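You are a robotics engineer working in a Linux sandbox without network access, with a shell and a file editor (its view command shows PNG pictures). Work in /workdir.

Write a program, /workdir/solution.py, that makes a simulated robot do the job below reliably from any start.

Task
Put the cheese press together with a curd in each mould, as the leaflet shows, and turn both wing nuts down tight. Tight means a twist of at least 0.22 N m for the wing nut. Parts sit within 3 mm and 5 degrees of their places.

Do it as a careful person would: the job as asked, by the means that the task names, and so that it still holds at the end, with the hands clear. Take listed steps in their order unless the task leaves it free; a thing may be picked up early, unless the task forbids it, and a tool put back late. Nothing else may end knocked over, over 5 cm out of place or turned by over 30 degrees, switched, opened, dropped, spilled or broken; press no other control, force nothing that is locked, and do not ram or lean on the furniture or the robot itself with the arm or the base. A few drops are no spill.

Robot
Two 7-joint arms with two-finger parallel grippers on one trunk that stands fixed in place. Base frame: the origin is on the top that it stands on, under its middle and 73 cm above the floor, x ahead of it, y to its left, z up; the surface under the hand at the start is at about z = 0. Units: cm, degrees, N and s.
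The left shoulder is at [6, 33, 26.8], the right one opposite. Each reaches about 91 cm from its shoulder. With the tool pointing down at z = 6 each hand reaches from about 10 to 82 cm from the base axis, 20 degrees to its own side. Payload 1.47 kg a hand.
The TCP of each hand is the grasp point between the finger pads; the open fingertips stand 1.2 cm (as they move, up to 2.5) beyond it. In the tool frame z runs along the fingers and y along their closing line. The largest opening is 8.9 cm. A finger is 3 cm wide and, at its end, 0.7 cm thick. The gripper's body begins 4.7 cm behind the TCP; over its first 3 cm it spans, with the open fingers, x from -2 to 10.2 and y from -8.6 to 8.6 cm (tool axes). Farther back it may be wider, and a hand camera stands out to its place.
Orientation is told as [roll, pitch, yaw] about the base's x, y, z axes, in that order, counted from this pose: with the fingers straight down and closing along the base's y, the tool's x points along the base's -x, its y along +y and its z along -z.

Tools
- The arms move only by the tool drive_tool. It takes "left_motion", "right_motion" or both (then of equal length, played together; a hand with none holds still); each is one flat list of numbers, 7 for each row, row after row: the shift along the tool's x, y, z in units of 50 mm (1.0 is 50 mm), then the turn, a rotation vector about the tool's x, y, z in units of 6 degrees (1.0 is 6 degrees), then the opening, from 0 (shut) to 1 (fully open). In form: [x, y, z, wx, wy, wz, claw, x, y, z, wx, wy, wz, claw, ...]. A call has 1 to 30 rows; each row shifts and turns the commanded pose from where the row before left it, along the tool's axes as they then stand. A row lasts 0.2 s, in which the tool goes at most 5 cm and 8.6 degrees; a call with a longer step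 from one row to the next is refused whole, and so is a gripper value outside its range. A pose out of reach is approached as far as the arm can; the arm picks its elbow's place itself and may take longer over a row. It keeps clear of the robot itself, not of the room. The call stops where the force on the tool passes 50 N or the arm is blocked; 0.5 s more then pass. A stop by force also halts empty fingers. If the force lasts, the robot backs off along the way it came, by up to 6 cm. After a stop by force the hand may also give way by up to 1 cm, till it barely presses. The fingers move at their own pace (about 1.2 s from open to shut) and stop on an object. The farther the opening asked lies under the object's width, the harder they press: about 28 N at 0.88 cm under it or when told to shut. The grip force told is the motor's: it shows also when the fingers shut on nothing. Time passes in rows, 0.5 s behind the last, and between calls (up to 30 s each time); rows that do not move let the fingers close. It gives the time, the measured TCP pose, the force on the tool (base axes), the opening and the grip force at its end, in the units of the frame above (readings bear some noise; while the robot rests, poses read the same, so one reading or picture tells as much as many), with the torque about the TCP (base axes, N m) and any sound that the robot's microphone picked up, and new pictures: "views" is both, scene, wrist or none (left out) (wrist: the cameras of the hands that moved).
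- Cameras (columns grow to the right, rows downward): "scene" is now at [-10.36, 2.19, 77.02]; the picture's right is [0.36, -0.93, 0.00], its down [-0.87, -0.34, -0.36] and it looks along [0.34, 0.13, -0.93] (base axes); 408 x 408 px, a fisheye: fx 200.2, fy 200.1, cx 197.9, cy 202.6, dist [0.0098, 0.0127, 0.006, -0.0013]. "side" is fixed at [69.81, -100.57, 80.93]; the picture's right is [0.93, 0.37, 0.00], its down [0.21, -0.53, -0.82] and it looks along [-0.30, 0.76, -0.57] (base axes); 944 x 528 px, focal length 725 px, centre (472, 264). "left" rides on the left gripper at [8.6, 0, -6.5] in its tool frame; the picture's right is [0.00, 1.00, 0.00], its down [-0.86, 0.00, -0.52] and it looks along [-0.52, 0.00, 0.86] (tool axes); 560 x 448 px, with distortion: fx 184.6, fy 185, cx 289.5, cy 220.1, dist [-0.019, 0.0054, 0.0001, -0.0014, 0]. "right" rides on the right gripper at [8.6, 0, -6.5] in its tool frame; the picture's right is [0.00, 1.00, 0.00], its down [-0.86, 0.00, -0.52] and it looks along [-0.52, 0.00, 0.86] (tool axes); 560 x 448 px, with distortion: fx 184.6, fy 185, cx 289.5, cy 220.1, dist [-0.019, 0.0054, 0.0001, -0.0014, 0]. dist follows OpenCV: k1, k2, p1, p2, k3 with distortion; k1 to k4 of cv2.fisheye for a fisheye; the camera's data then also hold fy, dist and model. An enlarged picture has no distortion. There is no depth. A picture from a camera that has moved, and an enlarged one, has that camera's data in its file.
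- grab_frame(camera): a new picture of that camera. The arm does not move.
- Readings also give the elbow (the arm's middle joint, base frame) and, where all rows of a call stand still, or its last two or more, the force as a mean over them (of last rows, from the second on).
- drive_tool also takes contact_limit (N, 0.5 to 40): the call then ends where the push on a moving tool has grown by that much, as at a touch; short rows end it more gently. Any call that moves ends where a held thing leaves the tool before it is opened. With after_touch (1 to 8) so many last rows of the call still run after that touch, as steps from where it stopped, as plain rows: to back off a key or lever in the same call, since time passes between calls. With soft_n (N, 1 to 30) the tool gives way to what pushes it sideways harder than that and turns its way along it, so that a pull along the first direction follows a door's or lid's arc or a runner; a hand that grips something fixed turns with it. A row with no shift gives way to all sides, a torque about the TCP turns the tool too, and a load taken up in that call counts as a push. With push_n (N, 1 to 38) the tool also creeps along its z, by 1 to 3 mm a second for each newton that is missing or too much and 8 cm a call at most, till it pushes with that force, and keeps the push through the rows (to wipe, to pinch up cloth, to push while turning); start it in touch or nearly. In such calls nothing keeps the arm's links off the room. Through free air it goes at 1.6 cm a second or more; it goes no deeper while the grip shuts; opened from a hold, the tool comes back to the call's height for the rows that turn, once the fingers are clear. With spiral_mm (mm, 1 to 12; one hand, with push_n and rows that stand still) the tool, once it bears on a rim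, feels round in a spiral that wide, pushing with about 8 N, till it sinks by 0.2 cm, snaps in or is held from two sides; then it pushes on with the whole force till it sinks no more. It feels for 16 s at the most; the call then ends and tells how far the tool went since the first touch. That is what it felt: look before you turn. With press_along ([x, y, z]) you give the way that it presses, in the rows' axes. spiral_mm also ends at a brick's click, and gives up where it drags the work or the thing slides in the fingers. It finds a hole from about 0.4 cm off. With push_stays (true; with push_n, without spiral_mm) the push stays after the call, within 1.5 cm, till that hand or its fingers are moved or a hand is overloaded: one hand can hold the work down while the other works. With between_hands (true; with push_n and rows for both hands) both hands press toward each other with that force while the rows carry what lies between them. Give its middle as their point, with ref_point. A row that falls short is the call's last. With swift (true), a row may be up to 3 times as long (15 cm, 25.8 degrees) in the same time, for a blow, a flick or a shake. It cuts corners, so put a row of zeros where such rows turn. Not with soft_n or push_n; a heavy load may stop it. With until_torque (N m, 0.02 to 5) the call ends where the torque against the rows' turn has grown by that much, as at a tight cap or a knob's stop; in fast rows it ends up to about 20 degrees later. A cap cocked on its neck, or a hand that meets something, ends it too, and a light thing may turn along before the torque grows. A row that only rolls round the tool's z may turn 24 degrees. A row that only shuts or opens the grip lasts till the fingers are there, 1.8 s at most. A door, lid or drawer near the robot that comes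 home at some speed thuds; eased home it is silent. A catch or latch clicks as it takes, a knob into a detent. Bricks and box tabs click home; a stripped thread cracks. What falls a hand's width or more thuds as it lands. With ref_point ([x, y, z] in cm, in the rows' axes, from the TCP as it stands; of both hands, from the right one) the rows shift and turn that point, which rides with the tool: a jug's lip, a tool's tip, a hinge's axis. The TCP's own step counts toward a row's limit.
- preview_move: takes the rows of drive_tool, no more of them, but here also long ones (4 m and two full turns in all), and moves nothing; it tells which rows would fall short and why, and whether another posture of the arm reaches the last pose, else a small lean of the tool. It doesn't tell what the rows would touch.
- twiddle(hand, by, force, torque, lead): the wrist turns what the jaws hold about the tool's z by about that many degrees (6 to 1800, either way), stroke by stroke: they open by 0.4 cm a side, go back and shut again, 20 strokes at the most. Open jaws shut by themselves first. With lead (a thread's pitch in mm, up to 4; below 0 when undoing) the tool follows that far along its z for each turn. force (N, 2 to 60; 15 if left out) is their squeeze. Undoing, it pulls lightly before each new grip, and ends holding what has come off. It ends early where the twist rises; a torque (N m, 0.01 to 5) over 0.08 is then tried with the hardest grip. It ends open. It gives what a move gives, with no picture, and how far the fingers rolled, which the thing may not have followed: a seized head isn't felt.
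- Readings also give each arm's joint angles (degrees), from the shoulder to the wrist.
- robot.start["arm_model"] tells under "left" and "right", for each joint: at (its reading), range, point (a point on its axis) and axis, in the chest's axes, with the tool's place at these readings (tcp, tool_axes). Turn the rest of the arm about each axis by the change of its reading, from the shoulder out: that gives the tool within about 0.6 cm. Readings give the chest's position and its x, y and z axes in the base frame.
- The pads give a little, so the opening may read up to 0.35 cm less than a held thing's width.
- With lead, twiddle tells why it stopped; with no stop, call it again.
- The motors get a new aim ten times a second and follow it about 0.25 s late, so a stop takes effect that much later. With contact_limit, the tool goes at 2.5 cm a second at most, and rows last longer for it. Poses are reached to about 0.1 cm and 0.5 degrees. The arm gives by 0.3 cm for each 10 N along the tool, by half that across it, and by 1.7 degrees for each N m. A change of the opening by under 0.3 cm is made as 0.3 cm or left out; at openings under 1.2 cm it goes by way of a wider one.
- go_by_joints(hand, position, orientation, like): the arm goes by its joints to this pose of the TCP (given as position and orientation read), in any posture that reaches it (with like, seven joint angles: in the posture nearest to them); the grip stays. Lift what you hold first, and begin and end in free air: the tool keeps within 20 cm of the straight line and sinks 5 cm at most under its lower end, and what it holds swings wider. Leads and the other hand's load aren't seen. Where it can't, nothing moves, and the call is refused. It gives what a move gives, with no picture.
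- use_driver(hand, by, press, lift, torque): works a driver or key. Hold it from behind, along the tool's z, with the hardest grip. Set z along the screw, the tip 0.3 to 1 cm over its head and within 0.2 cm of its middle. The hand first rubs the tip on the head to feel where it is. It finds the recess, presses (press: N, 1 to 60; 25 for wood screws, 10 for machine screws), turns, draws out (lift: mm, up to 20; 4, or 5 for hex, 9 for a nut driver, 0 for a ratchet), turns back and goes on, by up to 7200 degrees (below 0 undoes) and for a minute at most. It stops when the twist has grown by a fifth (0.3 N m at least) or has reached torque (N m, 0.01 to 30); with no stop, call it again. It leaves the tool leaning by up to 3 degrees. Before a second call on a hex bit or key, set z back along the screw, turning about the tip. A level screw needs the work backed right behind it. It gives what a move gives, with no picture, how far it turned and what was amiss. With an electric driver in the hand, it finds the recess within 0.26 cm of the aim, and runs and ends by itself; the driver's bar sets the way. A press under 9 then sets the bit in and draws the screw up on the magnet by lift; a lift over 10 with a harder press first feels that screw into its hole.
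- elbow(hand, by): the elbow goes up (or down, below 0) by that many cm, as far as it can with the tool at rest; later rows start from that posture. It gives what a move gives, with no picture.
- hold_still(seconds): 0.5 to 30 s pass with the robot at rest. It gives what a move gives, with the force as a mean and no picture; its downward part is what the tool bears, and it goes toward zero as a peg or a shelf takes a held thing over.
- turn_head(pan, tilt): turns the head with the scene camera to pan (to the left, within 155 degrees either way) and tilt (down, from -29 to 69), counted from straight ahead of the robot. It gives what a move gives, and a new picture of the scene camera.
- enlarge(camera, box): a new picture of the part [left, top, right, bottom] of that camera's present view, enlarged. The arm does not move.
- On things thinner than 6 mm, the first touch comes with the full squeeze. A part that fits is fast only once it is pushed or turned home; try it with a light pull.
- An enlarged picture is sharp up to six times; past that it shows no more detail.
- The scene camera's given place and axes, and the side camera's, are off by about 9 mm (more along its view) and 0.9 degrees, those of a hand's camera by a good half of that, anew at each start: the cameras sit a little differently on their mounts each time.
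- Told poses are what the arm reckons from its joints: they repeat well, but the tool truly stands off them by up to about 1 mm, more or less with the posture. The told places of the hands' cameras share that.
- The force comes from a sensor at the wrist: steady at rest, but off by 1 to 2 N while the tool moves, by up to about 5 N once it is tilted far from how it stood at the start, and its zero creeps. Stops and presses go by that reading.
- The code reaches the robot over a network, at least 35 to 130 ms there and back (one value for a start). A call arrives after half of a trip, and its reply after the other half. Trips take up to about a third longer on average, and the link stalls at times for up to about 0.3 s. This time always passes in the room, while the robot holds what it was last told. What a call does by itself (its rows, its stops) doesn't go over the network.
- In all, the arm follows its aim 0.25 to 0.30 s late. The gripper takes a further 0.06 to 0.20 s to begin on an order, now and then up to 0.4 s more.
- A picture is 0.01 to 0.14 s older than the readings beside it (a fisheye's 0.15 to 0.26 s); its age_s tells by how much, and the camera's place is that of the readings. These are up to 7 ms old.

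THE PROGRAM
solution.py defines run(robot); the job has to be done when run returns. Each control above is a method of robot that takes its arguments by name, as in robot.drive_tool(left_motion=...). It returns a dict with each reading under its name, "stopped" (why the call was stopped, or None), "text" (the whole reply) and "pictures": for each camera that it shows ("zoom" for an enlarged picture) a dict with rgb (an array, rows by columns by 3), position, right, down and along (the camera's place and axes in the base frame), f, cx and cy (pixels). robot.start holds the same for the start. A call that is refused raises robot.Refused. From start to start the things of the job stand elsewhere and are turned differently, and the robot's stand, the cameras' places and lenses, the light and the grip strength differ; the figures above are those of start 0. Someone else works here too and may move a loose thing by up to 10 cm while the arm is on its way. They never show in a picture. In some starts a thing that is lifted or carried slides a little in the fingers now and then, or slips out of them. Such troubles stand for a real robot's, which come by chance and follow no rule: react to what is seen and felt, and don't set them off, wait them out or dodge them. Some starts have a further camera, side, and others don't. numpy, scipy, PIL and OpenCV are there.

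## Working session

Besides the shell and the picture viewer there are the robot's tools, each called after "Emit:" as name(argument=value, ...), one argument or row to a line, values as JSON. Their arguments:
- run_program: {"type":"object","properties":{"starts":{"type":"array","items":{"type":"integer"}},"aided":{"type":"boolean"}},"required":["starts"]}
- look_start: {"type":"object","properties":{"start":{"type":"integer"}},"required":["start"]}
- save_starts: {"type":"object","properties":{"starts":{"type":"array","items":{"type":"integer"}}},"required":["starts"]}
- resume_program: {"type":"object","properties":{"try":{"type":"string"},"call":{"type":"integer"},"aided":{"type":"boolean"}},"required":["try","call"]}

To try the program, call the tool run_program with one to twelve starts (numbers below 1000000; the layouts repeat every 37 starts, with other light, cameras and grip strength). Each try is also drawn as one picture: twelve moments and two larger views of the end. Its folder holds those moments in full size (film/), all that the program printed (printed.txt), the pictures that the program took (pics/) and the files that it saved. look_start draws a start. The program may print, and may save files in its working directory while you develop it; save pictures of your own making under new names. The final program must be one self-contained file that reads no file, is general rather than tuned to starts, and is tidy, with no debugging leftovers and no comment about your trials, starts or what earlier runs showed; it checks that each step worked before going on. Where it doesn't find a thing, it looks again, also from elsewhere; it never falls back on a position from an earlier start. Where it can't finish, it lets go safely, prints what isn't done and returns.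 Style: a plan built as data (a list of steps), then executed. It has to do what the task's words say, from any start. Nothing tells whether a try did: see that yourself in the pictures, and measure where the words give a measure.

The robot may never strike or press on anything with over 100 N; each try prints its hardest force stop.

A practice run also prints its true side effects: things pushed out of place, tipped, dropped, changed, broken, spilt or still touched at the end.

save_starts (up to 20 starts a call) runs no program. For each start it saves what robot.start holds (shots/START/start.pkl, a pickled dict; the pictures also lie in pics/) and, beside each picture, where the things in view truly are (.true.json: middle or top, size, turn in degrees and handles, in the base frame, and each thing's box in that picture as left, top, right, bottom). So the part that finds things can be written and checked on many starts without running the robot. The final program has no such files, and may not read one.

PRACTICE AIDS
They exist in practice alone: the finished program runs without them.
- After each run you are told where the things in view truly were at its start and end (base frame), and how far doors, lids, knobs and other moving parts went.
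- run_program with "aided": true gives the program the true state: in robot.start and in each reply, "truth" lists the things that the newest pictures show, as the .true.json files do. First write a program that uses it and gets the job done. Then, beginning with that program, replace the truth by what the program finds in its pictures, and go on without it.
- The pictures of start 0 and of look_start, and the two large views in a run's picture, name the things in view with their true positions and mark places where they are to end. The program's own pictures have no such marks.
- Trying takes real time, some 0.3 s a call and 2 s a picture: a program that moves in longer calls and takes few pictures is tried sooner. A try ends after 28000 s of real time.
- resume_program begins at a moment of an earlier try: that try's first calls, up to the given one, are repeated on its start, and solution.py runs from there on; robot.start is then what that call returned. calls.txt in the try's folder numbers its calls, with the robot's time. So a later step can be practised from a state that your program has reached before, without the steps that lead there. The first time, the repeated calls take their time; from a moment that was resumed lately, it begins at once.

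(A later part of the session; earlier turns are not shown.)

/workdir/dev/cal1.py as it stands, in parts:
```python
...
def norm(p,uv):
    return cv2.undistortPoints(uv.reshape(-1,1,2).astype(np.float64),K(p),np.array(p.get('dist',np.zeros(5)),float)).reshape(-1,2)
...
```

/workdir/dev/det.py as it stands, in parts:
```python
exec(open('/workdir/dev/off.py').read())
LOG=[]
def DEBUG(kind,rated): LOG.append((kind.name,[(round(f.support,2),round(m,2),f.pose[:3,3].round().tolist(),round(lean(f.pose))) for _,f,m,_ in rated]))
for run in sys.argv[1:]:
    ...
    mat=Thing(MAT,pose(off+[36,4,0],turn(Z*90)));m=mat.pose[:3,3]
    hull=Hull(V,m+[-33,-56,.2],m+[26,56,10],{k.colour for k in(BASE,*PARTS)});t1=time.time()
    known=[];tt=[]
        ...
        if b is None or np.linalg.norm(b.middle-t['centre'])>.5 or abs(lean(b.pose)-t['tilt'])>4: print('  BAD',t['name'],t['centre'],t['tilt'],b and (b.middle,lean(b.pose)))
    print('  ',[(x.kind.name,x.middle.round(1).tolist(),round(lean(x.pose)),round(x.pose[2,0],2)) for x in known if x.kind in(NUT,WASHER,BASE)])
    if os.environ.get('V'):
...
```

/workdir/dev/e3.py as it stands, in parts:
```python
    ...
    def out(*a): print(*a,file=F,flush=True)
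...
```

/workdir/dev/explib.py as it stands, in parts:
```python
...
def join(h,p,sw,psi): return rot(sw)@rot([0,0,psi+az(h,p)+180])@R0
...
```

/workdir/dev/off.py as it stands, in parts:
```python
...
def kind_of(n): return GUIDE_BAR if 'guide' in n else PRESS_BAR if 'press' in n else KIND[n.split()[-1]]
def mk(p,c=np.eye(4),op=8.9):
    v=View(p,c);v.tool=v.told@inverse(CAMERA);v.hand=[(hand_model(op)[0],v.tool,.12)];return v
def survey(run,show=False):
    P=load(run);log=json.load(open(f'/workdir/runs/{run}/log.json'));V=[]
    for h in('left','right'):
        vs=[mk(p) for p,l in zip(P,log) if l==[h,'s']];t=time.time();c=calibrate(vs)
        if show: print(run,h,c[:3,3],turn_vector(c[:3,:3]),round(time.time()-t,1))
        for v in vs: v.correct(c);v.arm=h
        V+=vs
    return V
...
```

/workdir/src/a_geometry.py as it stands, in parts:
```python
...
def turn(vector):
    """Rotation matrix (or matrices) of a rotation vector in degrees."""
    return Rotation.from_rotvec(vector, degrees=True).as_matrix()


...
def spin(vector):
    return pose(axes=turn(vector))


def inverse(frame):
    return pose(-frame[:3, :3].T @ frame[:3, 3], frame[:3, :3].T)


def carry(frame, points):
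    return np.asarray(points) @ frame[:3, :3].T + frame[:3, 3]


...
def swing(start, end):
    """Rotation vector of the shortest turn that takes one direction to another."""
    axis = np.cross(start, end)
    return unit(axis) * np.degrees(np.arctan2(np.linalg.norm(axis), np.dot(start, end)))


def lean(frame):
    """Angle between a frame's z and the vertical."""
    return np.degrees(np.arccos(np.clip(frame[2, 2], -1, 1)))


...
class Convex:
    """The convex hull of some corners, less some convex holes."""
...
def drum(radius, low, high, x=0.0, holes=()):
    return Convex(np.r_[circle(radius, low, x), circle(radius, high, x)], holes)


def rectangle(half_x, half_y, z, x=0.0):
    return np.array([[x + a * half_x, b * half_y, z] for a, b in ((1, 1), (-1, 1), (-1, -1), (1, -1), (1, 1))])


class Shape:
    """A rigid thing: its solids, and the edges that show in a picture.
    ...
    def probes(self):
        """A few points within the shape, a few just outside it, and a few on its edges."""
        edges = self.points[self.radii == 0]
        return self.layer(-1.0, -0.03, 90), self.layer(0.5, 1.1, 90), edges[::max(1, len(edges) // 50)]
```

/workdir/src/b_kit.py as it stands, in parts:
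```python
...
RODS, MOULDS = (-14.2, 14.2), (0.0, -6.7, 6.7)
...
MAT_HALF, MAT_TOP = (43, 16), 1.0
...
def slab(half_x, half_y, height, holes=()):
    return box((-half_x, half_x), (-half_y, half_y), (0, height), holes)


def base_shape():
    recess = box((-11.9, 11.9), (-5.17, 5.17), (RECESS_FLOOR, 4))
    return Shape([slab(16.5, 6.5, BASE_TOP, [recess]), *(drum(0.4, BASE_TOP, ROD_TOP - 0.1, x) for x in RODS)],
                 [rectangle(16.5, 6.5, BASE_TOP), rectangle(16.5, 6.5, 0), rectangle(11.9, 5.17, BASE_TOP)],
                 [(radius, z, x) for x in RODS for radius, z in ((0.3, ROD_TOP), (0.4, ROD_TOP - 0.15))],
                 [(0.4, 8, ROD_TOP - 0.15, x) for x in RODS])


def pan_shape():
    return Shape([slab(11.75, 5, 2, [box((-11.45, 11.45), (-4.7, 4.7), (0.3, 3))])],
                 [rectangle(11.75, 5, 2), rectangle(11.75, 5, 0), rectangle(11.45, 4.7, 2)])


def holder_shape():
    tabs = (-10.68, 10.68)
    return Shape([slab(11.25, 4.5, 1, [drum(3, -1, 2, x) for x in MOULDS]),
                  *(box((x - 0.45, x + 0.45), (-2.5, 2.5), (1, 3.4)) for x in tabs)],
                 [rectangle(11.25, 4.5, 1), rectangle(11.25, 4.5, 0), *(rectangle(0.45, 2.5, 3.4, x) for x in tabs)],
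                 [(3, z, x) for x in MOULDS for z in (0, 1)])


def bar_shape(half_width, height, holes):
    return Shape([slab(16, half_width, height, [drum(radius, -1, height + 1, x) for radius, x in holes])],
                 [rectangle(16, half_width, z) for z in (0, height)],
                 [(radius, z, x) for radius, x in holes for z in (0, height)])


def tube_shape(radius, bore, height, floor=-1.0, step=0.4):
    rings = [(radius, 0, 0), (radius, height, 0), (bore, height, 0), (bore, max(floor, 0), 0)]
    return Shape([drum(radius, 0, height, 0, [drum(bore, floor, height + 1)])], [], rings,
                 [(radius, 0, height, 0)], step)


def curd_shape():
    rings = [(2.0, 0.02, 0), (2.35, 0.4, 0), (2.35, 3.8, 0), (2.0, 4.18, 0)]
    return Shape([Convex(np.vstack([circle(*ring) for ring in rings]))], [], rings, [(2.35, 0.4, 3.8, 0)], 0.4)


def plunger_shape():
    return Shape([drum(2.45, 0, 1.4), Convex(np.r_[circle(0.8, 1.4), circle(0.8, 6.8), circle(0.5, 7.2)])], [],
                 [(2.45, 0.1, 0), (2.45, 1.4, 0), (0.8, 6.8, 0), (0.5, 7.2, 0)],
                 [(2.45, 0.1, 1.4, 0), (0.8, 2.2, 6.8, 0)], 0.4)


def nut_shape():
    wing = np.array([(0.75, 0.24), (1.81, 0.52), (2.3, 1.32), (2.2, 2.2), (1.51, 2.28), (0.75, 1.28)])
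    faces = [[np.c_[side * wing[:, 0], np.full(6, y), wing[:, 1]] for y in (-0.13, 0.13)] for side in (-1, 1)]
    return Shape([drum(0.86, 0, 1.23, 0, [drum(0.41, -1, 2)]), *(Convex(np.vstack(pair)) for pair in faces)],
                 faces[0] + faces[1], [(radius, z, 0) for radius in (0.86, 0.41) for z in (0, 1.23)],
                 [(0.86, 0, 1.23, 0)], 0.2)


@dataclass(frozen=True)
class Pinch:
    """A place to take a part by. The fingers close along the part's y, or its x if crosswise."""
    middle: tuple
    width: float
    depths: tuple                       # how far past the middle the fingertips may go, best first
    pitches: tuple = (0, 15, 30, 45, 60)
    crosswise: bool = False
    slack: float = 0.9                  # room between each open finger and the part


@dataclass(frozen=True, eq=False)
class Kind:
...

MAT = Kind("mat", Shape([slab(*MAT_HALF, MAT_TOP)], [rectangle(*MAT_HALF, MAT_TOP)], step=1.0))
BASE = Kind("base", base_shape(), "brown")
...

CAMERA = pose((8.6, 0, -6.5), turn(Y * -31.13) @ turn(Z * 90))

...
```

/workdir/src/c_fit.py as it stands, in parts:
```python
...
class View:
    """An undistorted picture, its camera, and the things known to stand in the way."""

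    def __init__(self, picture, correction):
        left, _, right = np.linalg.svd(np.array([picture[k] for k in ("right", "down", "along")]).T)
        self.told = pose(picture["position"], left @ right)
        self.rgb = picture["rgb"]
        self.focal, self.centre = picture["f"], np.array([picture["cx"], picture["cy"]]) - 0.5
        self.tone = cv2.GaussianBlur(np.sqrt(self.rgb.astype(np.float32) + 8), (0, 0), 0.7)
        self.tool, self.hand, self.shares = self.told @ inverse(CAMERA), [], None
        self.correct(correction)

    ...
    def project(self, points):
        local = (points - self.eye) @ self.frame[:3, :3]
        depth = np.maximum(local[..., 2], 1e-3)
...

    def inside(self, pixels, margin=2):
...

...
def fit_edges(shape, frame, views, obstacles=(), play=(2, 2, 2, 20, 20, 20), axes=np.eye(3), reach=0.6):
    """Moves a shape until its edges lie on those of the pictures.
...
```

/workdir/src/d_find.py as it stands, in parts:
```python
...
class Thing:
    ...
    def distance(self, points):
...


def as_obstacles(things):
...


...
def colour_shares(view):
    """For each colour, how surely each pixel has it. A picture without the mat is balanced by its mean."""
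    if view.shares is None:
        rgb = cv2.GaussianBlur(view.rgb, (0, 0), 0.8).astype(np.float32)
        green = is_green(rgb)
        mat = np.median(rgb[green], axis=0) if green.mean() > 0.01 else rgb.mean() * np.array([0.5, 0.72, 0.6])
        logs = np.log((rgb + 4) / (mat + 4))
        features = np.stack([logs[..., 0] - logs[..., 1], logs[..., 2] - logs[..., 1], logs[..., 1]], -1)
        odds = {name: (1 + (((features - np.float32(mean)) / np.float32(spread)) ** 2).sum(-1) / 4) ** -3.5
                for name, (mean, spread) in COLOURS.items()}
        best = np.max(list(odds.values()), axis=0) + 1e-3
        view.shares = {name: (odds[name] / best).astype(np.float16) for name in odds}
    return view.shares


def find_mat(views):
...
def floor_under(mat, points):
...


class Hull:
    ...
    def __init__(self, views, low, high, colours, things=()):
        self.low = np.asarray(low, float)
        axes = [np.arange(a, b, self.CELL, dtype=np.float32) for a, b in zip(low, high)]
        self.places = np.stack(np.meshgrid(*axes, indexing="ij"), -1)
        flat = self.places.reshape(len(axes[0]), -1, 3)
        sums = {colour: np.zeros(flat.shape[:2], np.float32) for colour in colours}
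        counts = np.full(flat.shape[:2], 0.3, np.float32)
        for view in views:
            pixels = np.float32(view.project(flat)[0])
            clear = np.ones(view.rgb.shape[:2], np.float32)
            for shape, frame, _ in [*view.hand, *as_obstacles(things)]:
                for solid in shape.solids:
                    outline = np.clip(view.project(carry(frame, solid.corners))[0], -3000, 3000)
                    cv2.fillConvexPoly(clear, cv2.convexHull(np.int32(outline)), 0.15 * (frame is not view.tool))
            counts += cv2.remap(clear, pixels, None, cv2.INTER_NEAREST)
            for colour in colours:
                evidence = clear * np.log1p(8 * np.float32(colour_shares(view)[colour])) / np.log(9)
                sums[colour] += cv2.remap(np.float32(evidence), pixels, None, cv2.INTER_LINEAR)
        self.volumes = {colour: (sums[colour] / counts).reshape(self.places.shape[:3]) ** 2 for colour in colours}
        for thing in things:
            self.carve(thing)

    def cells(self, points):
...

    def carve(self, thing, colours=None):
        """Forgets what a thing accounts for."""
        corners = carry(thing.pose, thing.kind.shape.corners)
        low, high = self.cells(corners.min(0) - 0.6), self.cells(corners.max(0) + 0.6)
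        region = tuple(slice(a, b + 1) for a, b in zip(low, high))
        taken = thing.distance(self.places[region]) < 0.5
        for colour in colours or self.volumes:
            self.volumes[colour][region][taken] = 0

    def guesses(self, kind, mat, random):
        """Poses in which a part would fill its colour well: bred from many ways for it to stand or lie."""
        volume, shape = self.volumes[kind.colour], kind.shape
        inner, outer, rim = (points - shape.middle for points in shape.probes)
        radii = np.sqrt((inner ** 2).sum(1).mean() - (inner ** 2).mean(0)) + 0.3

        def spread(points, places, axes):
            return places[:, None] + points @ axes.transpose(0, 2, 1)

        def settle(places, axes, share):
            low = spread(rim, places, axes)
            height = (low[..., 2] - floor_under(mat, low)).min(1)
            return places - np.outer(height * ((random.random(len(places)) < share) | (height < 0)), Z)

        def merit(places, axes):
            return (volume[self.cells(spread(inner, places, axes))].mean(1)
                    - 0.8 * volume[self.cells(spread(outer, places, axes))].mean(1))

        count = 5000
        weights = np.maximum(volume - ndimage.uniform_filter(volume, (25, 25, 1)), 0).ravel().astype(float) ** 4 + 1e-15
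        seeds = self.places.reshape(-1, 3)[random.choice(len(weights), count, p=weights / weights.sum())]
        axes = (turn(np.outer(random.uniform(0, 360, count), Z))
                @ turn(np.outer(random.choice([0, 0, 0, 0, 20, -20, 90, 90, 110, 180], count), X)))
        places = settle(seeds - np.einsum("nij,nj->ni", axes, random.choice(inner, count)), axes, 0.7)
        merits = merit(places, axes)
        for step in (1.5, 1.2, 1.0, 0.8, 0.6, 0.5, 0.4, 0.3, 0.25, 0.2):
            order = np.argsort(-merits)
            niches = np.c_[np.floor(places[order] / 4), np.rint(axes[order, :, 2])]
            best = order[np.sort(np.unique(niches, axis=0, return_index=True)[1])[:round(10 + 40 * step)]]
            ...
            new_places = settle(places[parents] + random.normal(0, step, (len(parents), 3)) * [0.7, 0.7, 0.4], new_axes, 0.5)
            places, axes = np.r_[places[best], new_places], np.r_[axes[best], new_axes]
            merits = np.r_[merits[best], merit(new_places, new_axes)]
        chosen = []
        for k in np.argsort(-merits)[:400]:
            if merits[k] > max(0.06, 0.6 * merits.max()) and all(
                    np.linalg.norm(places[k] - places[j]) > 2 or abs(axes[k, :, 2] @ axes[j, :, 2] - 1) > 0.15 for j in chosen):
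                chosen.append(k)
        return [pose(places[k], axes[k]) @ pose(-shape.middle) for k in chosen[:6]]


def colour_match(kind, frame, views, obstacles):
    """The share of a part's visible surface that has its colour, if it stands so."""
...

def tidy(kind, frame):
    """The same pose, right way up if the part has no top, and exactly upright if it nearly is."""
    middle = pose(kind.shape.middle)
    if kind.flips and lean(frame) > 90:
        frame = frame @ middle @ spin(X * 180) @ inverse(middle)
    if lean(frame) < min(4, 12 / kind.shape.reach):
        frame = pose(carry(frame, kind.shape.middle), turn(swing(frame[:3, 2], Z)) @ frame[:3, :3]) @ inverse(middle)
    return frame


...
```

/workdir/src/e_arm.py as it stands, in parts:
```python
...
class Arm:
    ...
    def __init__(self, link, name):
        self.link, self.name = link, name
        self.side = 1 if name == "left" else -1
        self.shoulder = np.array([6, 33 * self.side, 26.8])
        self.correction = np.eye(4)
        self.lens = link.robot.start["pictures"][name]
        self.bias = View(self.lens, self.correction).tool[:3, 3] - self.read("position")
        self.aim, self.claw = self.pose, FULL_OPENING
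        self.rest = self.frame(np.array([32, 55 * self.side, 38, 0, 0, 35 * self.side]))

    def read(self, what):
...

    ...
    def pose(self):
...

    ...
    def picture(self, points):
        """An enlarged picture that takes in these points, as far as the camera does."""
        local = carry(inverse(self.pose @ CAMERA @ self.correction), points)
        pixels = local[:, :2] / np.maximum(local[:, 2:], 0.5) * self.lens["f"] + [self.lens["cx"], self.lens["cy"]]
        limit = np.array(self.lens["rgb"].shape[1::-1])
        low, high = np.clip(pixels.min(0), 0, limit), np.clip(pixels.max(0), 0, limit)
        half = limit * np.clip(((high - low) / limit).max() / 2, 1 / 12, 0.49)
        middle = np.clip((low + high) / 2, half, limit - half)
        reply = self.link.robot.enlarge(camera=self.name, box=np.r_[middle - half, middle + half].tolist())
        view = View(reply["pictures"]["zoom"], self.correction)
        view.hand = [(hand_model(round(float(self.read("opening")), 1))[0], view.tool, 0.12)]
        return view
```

View /workdir/tmp/a.png

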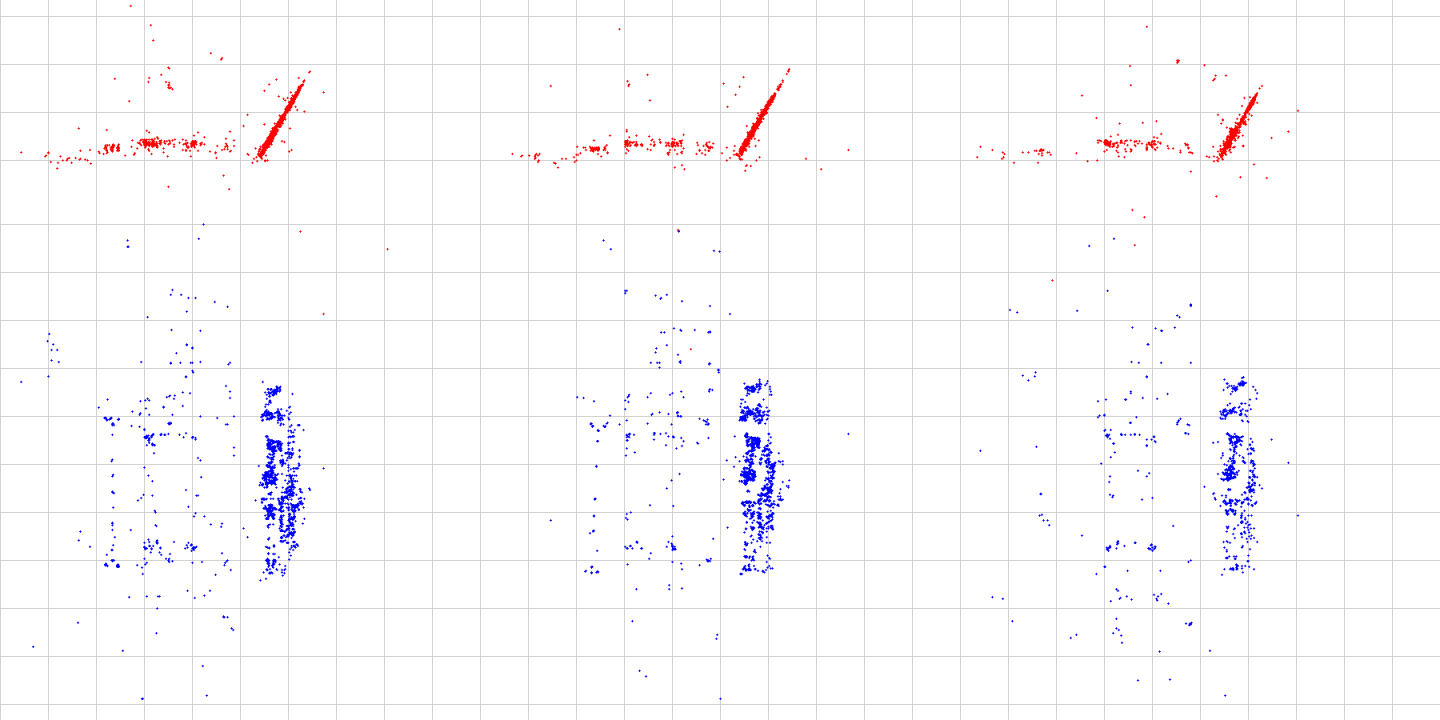

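View /workdir/tmp/b.png

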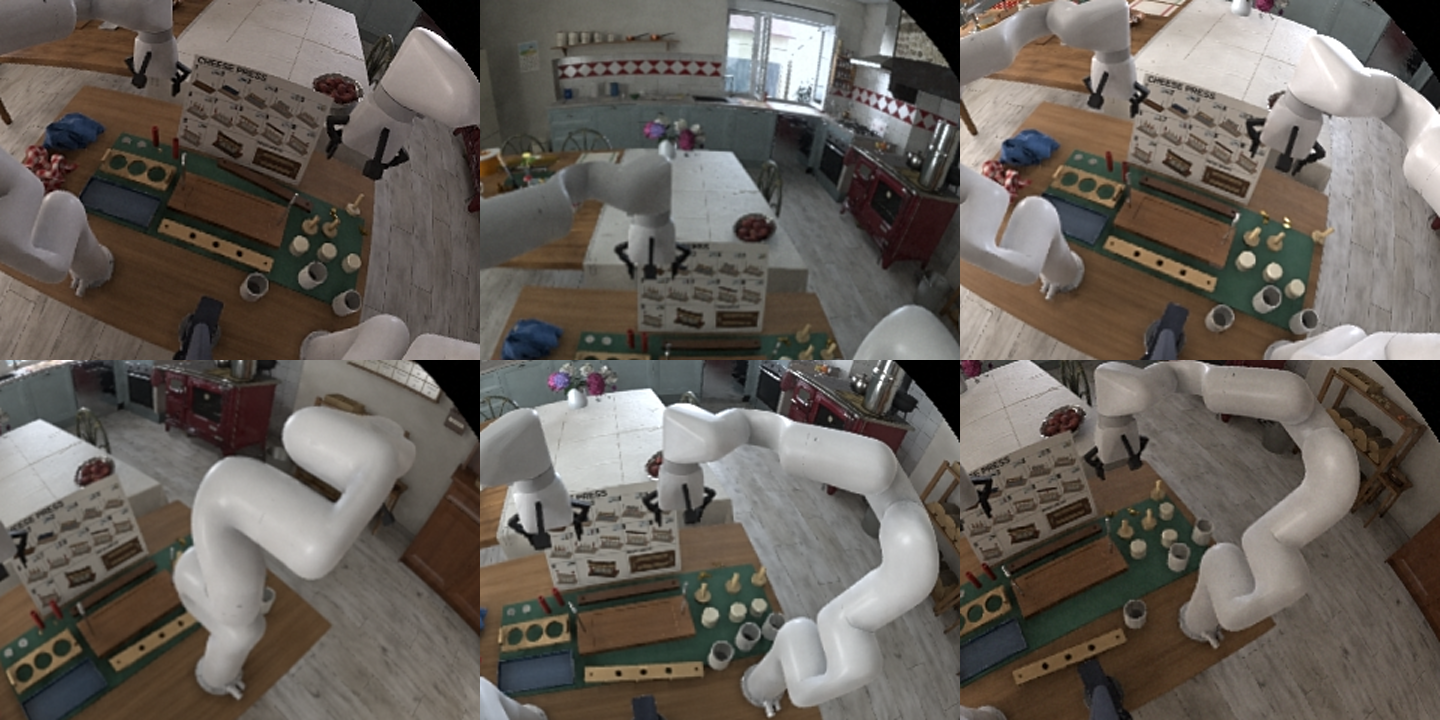

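```bash
cd /workdir; python3 - <<'E'
p='/workdir/src/b_kit.py';s=open(p).read()
a=s.index("@dataclass(frozen=True)\nclass Pinch");b=s.index("@dataclass(frozen=True, eq=False)")
s=s[:a]+'''@dataclass(frozen=True)
class Pinch:
    """A place to take a part by. The fingers close along the part's y, or along its x if crosswise."""
    middle: tuple
    width: float
    depths: tuple                       # how far past the middle the fingertips may go, best first
    pitches: tuple = (0,)               # how far the hand may lean about the closing line
    crosswise: bool = False


'''+s[b:]
a=s.index("MAT = Kind(");b=s.index("CAMERA = ")
s=s[:a]+'''ANY_PITCH = (0, 15, 30, 45, 55)
MAT = Kind("mat", Shape([slab(*MAT_HALF, MAT_TOP)], [rectangle(*MAT_HALF, MAT_TOP)], step=1.0))
BASE = Kind("base", base_shape(), "brown")
PAN = Kind("pan", pan_shape(), "blue", 1, (Pinch((0, 4.85, 1.4), 0.3, (0.6, 0.3)),), drop=0.4)
HOLDER = Kind("mould holder", holder_shape(), "pale", 1,
              (Pinch((0, 0, 0.6), 8.2, (0.35,), crosswise=True), Pinch((3.35, 0, 0.6), 1.5, (0.35,), crosswise=True)))
MOULD = Kind("mould", tube_shape(2.9, 2.6, 6.5, 0.3), "grey", 3, (Pinch((0, 0, 4.8), 5.8, (1.2, 0.5), ANY_PITCH),), True)
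CURD = Kind("curd", curd_shape(), "cream", 3, (Pinch((0, 0, 3.2), 4.7, (0.5,), ANY_PITCH),), True, True, 3.9)
PLUNGER = Kind("plunger", plunger_shape(), "pale", 3, (Pinch((0, 0, 5.5), 1.6, (1.0, 0.4), ANY_PITCH),), True)
SPACER = Kind("spacer", tube_shape(1.0, 0.45, 8), "red", 2, (Pinch((0, 0, 7), 2.0, (0.7, 0.3), ANY_PITCH),),
              True, True, 3.6)
GUIDE_BAR = Kind("guide bar", bar_shape(2.0, 1.4, [(0.47, x) for x in RODS] + [(0.95, x) for x in MOULDS]), "pale", 1,
                 (Pinch((0, 0, 0.7), 4.0, (0.45, 0.0, -0.2)),), flips=True)
PRESS_BAR = Kind("press bar", bar_shape(1.6, 1.8, [(0.47, x) for x in RODS]), "dark", 1,
                 (Pinch((0, 0, 0.9), 3.2, (0.6, 0.1, -0.2)),), flips=True)
WASHER = Kind("washer", tube_shape(1.4, 0.45, 0.5, step=0.25), "grey", 2,
              (Pinch((0, 0, 0.25), 2.8, (0.5, 0.13), (0, 15)),), True, True, 0.9)
NUT = Kind("wing nut", nut_shape(), "brass", 2, (Pinch((0, 0, 1.5), 4.6, (0.9, 0.4), (0, 45), True),))
PARTS = (PAN, HOLDER, GUIDE_BAR, PRESS_BAR, MOULD, CURD, PLUNGER, SPACER, NUT, WASHER)

# To keep clear of: the robot's columns, the idle hand, and the leaflet on its stand (in the mat's frame).
COLUMN = Kind("column", Shape([drum(6.8, 0, 22)]))
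IDLE_HAND = Kind("hand", Shape([drum(12, -3, 35)]))
LEAFLET = Kind("leaflet", Shape([Convex([(x, y, z) for x in (-20, 24) for y, z in ((-17.3, 0), (-40, 0), (-32.7, 27))])]))

'''+s[b:]
open(p,'w').write(s)

p='/workdir/src/d_find.py';s=open(p).read()
s=s.replace('''        self.volumes = {colour: (sums[colour] / counts).reshape(self.places.shape[:3]) ** 2 for colour in colours}
''','''        self.volumes = {colour: np.pad((sums[colour] / counts).reshape(self.places.shape[:3])[1:-1, 1:-1, :-1] ** 2,
                                       ((1, 1), (1, 1), (0, 1))) for colour in colours}
''')
s=s.replace("return [pose(places[k], axes[k]) @ pose(-shape.middle) for k in chosen[:6]]","return [(pose(places[k], axes[k]) @ pose(-shape.middle), merits[k]) for k in chosen[:6]]")
s=s[:s.index("def tidy(")]+'''def tidy(kind, frame, mat):
    """A measured pose made exact: right way up if the part has no top, upright and resting if it nearly is."""
    middle = pose(kind.shape.middle)
    if kind.flips and lean(frame) > 90:
        frame = frame @ middle @ spin(X * 180) @ inverse(middle)
    if lean(frame) < 4 and abs(frame[2, 0]) * kind.shape.reach < 0.25:
        frame = pose(carry(frame, kind.shape.middle), turn(swing(frame[:3, 2], Z)) @ frame[:3, :3]) @ inverse(middle)
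    rim = carry(frame, np.r_[kind.shape.corners, kind.shape.probes[2]])
    height = (rim[:, 2] - floor_under(mat, rim)).min()
    return pose(-Z * height * (abs(height) < 0.35)) @ frame


def best_views(views, point):
    """The nearest pictures of a point, all by one hand: the two arms differ by a millimetre or two."""
    showing = sorted((view for view in views if view.inside(view.project(point)[0], 10)),
                     key=lambda view: np.linalg.norm(view.eye - point))
    by_hand = [[view for view in showing if view.side == side][:6] for side in (-1, 1)]
    return max(by_hand, key=lambda group: sum(1 / np.linalg.norm(view.eye - point) ** 2 for view in group))


def examine(kind, guess, views, others, **options):
    """Fits a part to the pictures near a guess. Returns the fit, and how well edges and colour bear it out."""
    views, obstacles = best_views(views, carry(guess, kind.shape.middle)), as_obstacles(others)
    fit = fit_edges(kind.shape, guess, views, obstacles, **options)
    return fit, fit.support * colour_match(kind, fit.pose, views, obstacles) * min(1, fit.count / 30)


def detect(kind, count, hull, views, mat, known):
    """Up to count more things of a kind, besides the known ones."""
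    random, found = np.random.default_rng(len(known)), []
    for _ in range(count + 3):
        guesses = hull.guesses(kind, mat, random)
        rated = [examine(kind, guess, views, known + found, reach=0.8) for guess, _ in guesses]
        DEBUG(kind, rated, guesses)  # dev
        before = len(found)
        for fit, trust in sorted(rated, key=lambda entry: (0.4 - entry[1]) * entry[0].count):
            thing = Thing(kind, tidy(kind, fit.pose, mat))
            body = carry(thing.pose, kind.shape.probes[0])
            if (len(found) < count and trust > 0.52
                    and all(np.mean(other.distance(body) < 0) < 0.1 for other in known + found)):
                found.append(thing)
                hull.carve(thing)
        if len(found) == count or not guesses:
            break
        if len(found) == before:
            hull.carve(Thing(kind, guesses[0][0]), [kind.colour])
    return found
'''
open(p,'w').write(s)
p='/workdir/src/c_fit.py';s=open(p).read()
s=s.replace("def __init__(self, picture, correction):","def __init__(self, picture, correction, side):").replace('''        self.rgb = picture["rgb"]\n''','''        self.rgb, self.side = picture["rgb"], side\n''')
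open(p,'w').write(s)
p='/workdir/src/e_arm.py';s=open(p).read()
s=s.replace("View(self.lens, self.correction)","View(self.lens, self.correction, self.side)").replace('["zoom"], self.correction)','["zoom"], self.correction, self.side)')
open(p,'w').write(s)
p='/workdir/dev/off.py';s=open(p).read()
s=s.replace("def mk(p,c=np.eye(4),op=8.9):\n    v=View(p,c);","def mk(p,side=1,c=np.eye(4),op=8.9):\n    v=View(p,c,side);").replace("vs=[mk(p) for","vs=[mk(p,1 if h=='left' else -1) for")
open(p,'w').write(s)
p='/workdir/dev/det.py';s=open(p).read()
s=s.replace("def DEBUG(kind,rated): LOG.append((kind.name,[(round(f.support,2),round(m,2),f.pose[:3,3].round().tolist(),round(lean(f.pose))) for _,f,m,_ in rated]))",
"def DEBUG(kind,rated,g): LOG.append((kind.name,' '.join(f'({t:.2f} m{m:.2f} n{f.count} {f.pose[:3,3].round().astype(int)} {lean(f.pose):.0f})' for (f,t),(_,m) in list(zip(rated,g))[:4])))")
s=s.replace("{k.colour for k in(BASE,*PARTS)})","{k.colour for k in(BASE,*PARTS)},[Thing(LEAFLET,mat.pose)]+[Thing(COLUMN,pose(p)) for p in((0,0,0),(6,33,0),(6,-33,0))])").replace("round(x.pose[2,0],2)","float(round(x.pose[2,0],2))")
open(p,'w').write(s)
E
(V=1 python3 dev/det.py 009_start8 | cut -c1-200) & python3 dev/det.py 009_start27 009_start29 009_start30 009_start31 > tmp/o.txt; wait; cat tmp/o.txt
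```

```text
009_start8 19 hull 4.3 [1.4, 1.1, 1.5, 1.5, 1.2, 3.3, 1.6, 1.1, 0.9, 1.8, 0.7]
  BAD cheese mould [18.1, -35.0, 3.9] 15 (array([ 20.61, -26.99,   4.25]), np.float64(0.0))
   [('base', [35.4, 3.9, 10.2], 0, -0.0), ('wing nut', [47.4, -22.6, 1.9], 90, -0.01), ('wing nut', [42.7, -31.6, 1.9], 90, -0.01), ('washer', [47.9, 43.0, 2.0], 0, -0.0), ('washer', [47.9, 37.5, 2.0]
     ('base', '(0.73 m0.41 n1931 [35  4  1] 0) (0.32 m0.38 n1937 [35  4  2] 5) (0.32 m0.37 n2031 [35  4  3] 12) (0.22 m0.37 n2301 [35 -1  2] 9)')
     ('pan', '(0.68 m0.39 n1147 [26 34  3] 178) (0.72 m0.36 n1899 [26 34  1] 0) (0.31 m0.34 n1788 [26 31  5] 50) (0.17 m0.33 n1789 [24 36  6] 43)')
     ('mould holder', '(0.78 m0.59 n2134 [39 34  1] 0) (0.37 m0.48 n1965 [40 35  6] 130) (0.25 m0.45 n1825 [39 35  5] 44) (0.49 m0.39 n1865 [39 28  1] 0)')
     ('guide bar', '(0.72 m0.60 n1745 [23  4  1] 1) (0.71 m0.60 n1745 [23  4  2] 179) (0.71 m0.57 n1745 [23  4  2] 179) (0.30 m0.52 n1651 [24  4  3] 82)')
     ('press bar', '(0.43 m0.60 n1292 [47  4  2] 39) (0.79 m0.60 n1328 [47  4  3] 180) (0.80 m0.58 n1328 [47  4  1] 0) (0.43 m0.58 n1292 [48  4  3] 141)')
     ('mould', '(0.23 m0.53 n344 [16 -5  6] 122) (0.24 m0.51 n573 [ 20 -26   7] 126) (0.64 m0.51 n510 [16 -6  0] 0) (0.30 m0.50 n363 [16 -8  6] 125)')
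     ('mould', '(0.22 m0.46 n594 [ 20 -37   5] 113) (0.24 m0.46 n741 [ 16 -35   6] 103) (0.20 m0.45 n248 [ 59 -42   4] 22) (0.22 m0.45 n668 [ 16 -33   5] 92)')
     ('mould', '(0.47 m0.44 n245 [ 61 -48   4] 130) (0.15 m0.43 n148 [  4 -47   4] 103) (0.24 m0.43 n123 [ 10 -48   8] 130) (0.17 m0.42 n203 [ 58 -41   6] 113)')
     ('mould', '(0.00 m0.46 n0 [  6 -48   3] 1) (0.16 m0.44 n161 [  7 -48   6] 124) (0.23 m0.43 n151 [  5 -50   1] 9) (0.16 m0.42 n169 [  6 -46   4] 106)')
     ('mould', '(0.13 m0.43 n160 [ 59 -47   5] 118) (0.22 m0.42 n152 [ 11 -45   4] 49) (0.19 m0.41 n617 [ 19 -26   6] 96) (0.18 m0.40 n634 [ 19 -27   8] 108)')
     ('mould', '(0.15 m0.44 n529 [ 34 -50   4] 29) (0.20 m0.43 n168 [ 10 -47   2] 64) (0.17 m0.42 n529 [ 19 -29   7] 129) (0.14 m0.41 n529 [ 34 -46   6] 30)')
     ('curd', '(0.77 m0.75 n626 [ 33 -25   1] 0) (0.31 m0.73 n623 [ 31 -23   3] 84) (0.44 m0.72 n624 [ 34 -23   3] 84) (0.36 m0.72 n611 [ 34 -26   3] 82)')
     ('curd', '(0.74 m0.72 n595 [ 33 -18   5] 180) (0.30 m0.72 n586 [ 31 -19   3] 95) (0.73 m0.72 n597 [ 33 -18   1] 0) (0.31 m0.72 n594 [ 33 -20   3] 92)')
     ('plunger', '(0.73 m0.73 n678 [ 41 -18   1] 0) (0.78 m0.73 n674 [ 41 -26   1] 0) (0.71 m0.70 n553 [ 44 -39   1] 27) (0.13 m0.61 n551 [23 15  2] 11)')
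     ('spacer', '(0.81 m0.75 n469 [48 25  1] 0) (0.81 m0.72 n469 [48 25  9] 180) (0.63 m0.66 n314 [47 56  1] 90) (0.63 m0.62 n312 [49 48  1] 90)')
     ('wing nut', '(0.74 m0.72 n769 [ 46 -23   2] 90) (0.30 m0.71 n776 [ 47 -24   2] 67) (0.74 m0.69 n772 [ 46 -23   2] 90) (0.28 m0.67 n745 [ 47 -22   2] 115)')
     ('wing nut', '(0.71 m0.65 n651 [ 43 -33   2] 91) (0.70 m0.63 n651 [ 43 -33   2] 91) (0.71 m0.63 n657 [ 43 -33   2] 90) (0.35 m0.62 n614 [ 41 -32   2] 80)')
     ('washer', '(0.00 m0.76 n0 [16 -6  1] 170) (0.35 m0.76 n41 [ 20 -28   1] 162) (0.79 m0.75 n408 [48 37  2] 178) (0.80 m0.74 n406 [48 43  2] 3)')
009_start27 20 hull 4.5 [1.5, 1.1, 1.2, 1.4, 1.2, 2.3, 1.6, 1.0, 0.9, 1.2, 1.3]
   [('base', [35.5, -25.9, 10.2], 0, -0.0), ('wing nut', [39.7, -65.0, 1.9], 89, 0.0), ('wing nut', [49.9, -55.4, 1.9], 89, 0.0), ('washer', [47.9, 7.4, 2.1], 0, 0.0), ('washer', [47.9, 12.9, 2.1], 0, -0.0)]
009_start29 20 hull 3.6 [0.9, 0.9, 1.1, 1.0, 0.8, 1.9, 1.9, 0.6, 0.6, 0.8, 0.6]
   [('base', [35.6, 4.1, 10.2], 0, 0.0), ('wing nut', [47.0, -17.1, 1.9], 90, 0.01), ('wing nut', [51.6, -23.2, 1.9], 89, 0.02), ('washer', [48.1, 43.2, 2.1], 0, 0.0), ('washer', [48.1, 37.7, 2.1], 0, -0.0)]
009_start30 18 hull 3.3 [0.8, 0.7, 0.9, 0.9, 0.8, 3.5, 1.3, 0.7, 0.6, 0.8, 3.2]
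  BAD thick washer [48.0, 33.0, 2.1] 0 None
   [('base', [35.3, -5.9, 10.2], 0, -0.0), ('wing nut', [48.3, -34.0, 1.9], 89, 0.02), ('wing nut', [44.7, -45.2, 1.9], 89, 0.0)]
009_start31 20 hull 3.8 [1.1, 0.9, 1.1, 0.8, 0.7, 2.3, 2.0, 1.4, 0.6, 1.4, 1.3]
   [('base', [35.6, -16.1, 10.2], 0, -0.0), ('wing nut', [48.3, -37.5, 1.9], 89, 0.31), ('wing nut', [51.2, -53.9, 2.2], 89, 0.24), ('washer', [48.1, 17.4, 2.2], 0, 0.0), ('washer', [48.1, 22.9, 2.2], 0, -0.0)]
```

```bash
cd /workdir; python3 - <<'E'
p='/workdir/src/d_find.py';s=open(p).read()
s=s.replace('''    """For each colour, how surely each pixel has it. A picture without the mat is balanced by its mean."""''','''    """For each colour, how surely each pixel has it; and under "edge", how surely an edge runs there."""''')
s=s.replace('''        view.shares = {name: (odds[name] / best).astype(np.float16) for name in odds}
''','''        view.shares = {name: (odds[name] / best).astype(np.float16) for name in odds}
        slope = sum(cv2.Sobel(view.tone, cv2.CV_32F, *way) ** 2 for way in ((1, 0), (0, 1))).sum(-1)
        view.shares["edge"] = cv2.GaussianBlur(slope / (slope + 25), (0, 0), 1.0).astype(np.float16)
''')
s=s.replace('''        sums = {colour: np.zeros(flat.shape[:2], np.float32) for colour in colours}
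        counts = np.full(flat.shape[:2], 0.3, np.float32)''','''        colours = {*colours, "edge"}
        sums = {colour: np.zeros(flat.shape[:2], np.float32) for colour in colours}
        counts = np.full(flat.shape[:2], 0.7, np.float32)''')
s=s.replace('''        inner, outer, rim = (points - shape.middle for points in shape.probes)
''','''        inner, outer, rim = (points - shape.middle for points in shape.probes)
        edges = self.volumes["edge"] * ndimage.maximum_filter(volume, 3)
''')
s=s.replace('''                    - 0.8 * volume[self.cells(spread(outer, places, axes))].mean(1))''','''                    - 0.8 * volume[self.cells(spread(outer, places, axes))].mean(1)
                    + 2 * edges[self.cells(spread(rim, places, axes))].mean(1))''')
s=s.replace('''        weights = np.maximum(volume - ndimage.uniform_filter(volume, (25, 25, 1)), 0).ravel().astype(float) ** 4 + 1e-15
''','''        weights = np.maximum(volume - ndimage.uniform_filter(volume, (25, 25, 1)), 0) ** 3 * ndimage.maximum_filter(edges, 5)
        weights = weights.ravel().astype(float) + 1e-15
''')
s=s.replace('''        for colour in colours or self.volumes:
            self.volumes[colour][region][taken] = 0''','''        for colour in self.volumes.keys() - {"edge"} if colours is None else colours:
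            self.volumes[colour][region][taken] = 0''')
s=s.replace("edges[::max(1, len(edges) // 50)]","edges[::max(1, len(edges) // 50)]")
open(p,'w').write(s)
E
(V=1 python3 dev/det.py 009_start8 | cut -c1-200) & V=1 python3 dev/det.py 009_start27 009_start29 009_start30 009_start31 > tmp/o.txt; wait; grep -E "^009|BAD|'washer', '|'mould', '" tmp/o.txt | cut -c1-200
```

```text
009_start8 20 hull 5.0 [1.2, 0.8, 1.3, 1.5, 1.3, 0.9, 1.8, 1.1, 1.0, 1.1, 0.9]
  BAD cheese mould [15.7, -6.6, 3.3] 0 (array([15.52, -6.45,  3.35]), np.float64(178.03573868286406))
   [('base', [35.4, 3.9, 10.2], 0, -0.0), ('wing nut', [47.4, -22.6, 1.9], 90, 0.01), ('wing nut', [42.7, -31.6, 1.9], 91, -0.0), ('washer', [47.9, 37.5, 2.0], 0, 0.0), ('washer', [47.9, 43.0, 2.0], 0
     ('base', '(0.73 m0.80 n1933 [35  4  1] 0) (0.42 m0.66 n2623 [35 -1  1] 0) (0.44 m0.65 n2572 [35  9  1] 0) (0.24 m0.60 n1885 [35  5  3] 2)')
     ('pan', '(0.72 m1.17 n1899 [26 34  1] 0) (0.67 m1.13 n1147 [26 34  3] 178) (0.47 m0.75 n1848 [26 32  1] 1)')
     ('mould holder', '(0.78 m1.31 n2134 [39 34  1] 0) (0.38 m0.85 n1965 [40 35  6] 130) (0.49 m0.83 n1865 [39 28  1] 0) (0.28 m0.82 n2155 [39 35  3] 20)')
     ('guide bar', '(0.71 m1.34 n1745 [23  4  2] 179) (0.71 m1.32 n1745 [23  4  1] 1) (0.71 m1.12 n1745 [23  4  2] 179) (0.71 m1.08 n1745 [23  4  1] 1)')
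     ('press bar', '(0.79 m1.08 n1328 [47  4  3] 180) (0.78 m1.08 n1328 [47  4  1] 0) (0.79 m0.91 n1328 [47  4  3] 180) (0.79 m0.90 n1328 [47  4  1] 0)')
     ('mould', '(0.73 m1.20 n900 [ 21 -27   1] 0) (0.63 m1.18 n508 [16 -6  0] 0) (0.81 m1.17 n611 [ 21 -27   8] 179) (0.78 m1.16 n356 [15 -6  7] 178)')
     ('curd', '(0.77 m1.38 n624 [ 33 -25   5] 180) (0.73 m1.38 n595 [ 33 -18   1] 0) (0.72 m1.38 n596 [ 33 -18   5] 180) (0.78 m1.36 n624 [ 33 -25   1] 0)')
     ('curd', '(0.79 m1.19 n623 [ 28 -36   5] 180) (0.80 m1.14 n623 [ 28 -36   1] 0) (0.32 m1.11 n608 [ 26 -35   3] 83) (0.41 m1.11 n624 [ 29 -35   3] 84)')
     ('plunger', '(0.73 m1.43 n675 [ 41 -18   1] 0) (0.78 m1.42 n673 [ 41 -26   1] 0) (0.72 m1.08 n552 [ 44 -39   1] 27) (0.28 m0.99 n673 [ 42 -18   1] 29)')
     ('spacer', '(0.81 m1.41 n469 [48 25  1] 0) (0.81 m1.40 n468 [48 25  9] 180) (0.63 m1.30 n314 [47 56  1] 90) (0.63 m1.26 n314 [49 48  1] 90)')
     ('wing nut', '(0.73 m1.54 n769 [ 46 -23   2] 90) (0.35 m1.38 n744 [ 47 -23   2] 66) (0.73 m1.38 n768 [ 46 -23   2] 90) (0.36 m1.35 n774 [ 47 -23   2] 159)')
     ('washer', '(0.79 m1.60 n404 [48 37  2] 178) (0.79 m1.57 n409 [48 37  2] 2) (0.79 m1.54 n406 [48 43  2] 177) (0.79 m1.54 n406 [48 43  2] 3)')
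009_start27 20 hull 4.7 [1.6, 1.0, 1.0, 1.4, 1.2, 0.9, 1.8, 1.0, 1.1, 1.2, 1.0]
     ('mould', '(0.79 m1.29 n889 [ 15 -44   0] 0) (0.82 m1.23 n611 [ 15 -44   6] 179) (0.78 m1.21 n755 [ 14 -58   0] 0) (0.83 m1.18 n521 [ 14 -58   6] 179)')
     ('washer', '(0.81 m1.63 n409 [48  7  2] 179) (0.81 m1.60 n406 [48  7  2] 1) (0.81 m1.55 n412 [48 13  2] 179) (0.80 m1.51 n411 [48 13  2] 1)')
009_start29 20 hull 4.0 [1.1, 0.7, 1.0, 1.1, 0.9, 0.7, 2.1, 0.8, 0.8, 1.0, 0.8]
     ('mould', '(0.78 m1.28 n579 [ 25 -18   8] 180) (0.70 m1.27 n857 [ 25 -18   1] 0) (0.60 m1.16 n853 [ 17 -23   0] 0) (0.67 m1.08 n585 [ 17 -23   7] 179)')
     ('washer', '(0.81 m1.51 n407 [48 43  2] 1) (0.80 m1.50 n406 [48 38  2] 1) (0.81 m1.50 n406 [48 38  2] 179) (0.81 m1.48 n407 [48 43  2] 179)')
009_start30 20 hull 4.1 [1.3, 0.7, 0.9, 1.2, 0.9, 0.8, 1.5, 0.8, 0.7, 0.8, 0.7]
     ('mould', '(0.78 m1.31 n897 [ 22 -24   1] 0) (0.83 m1.31 n585 [ 22 -24   7] 180) (0.81 m1.23 n609 [ 22 -37   7] 179) (0.76 m1.21 n900 [ 22 -37   1] 0)')
     ('washer', '(0.81 m1.47 n406 [48 27  2] 1) (0.81 m1.46 n407 [48 27  2] 179) (0.80 m1.41 n411 [48 33  2] 1) (0.80 m1.39 n412 [48 33  2] 179)')
009_start31 20 hull 4.0 [1.2, 0.9, 0.9, 0.9, 0.9, 0.7, 1.5, 0.7, 0.8, 0.8, 2.4]
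     ('mould', '(0.59 m1.28 n821 [ 21 -37   1] 1) (0.66 m1.26 n604 [ 21 -37   8] 179) (0.68 m1.20 n607 [ 15 -47   7] 180) (0.63 m1.19 n892 [ 15 -47   0] 0)')
     ('washer', '(0.80 m1.61 n411 [48 17  2] 1) (0.80 m1.57 n413 [48 17  2] 179) (0.81 m1.33 n418 [48 17  2] 1) (0.80 m1.32 n416 [48 17  2] 179)')
     ('washer', '(0.33 m1.27 n352 [ 20 -36   8] 73) (0.33 m1.22 n393 [ 19 -36   8] 95) (0.36 m1.19 n308 [ 13 -46   6] 66) (0.37 m1.19 n364 [ 14 -45   7] 124)')
     ('washer', '(0.80 m1.39 n417 [48 23  2] 178) (0.80 m1.36 n422 [48 23  2] 2) (0.30 m1.25 n432 [ 23 -36   9] 48) (0.31 m1.23 n475 [ 23 -36   9] 127)')
```

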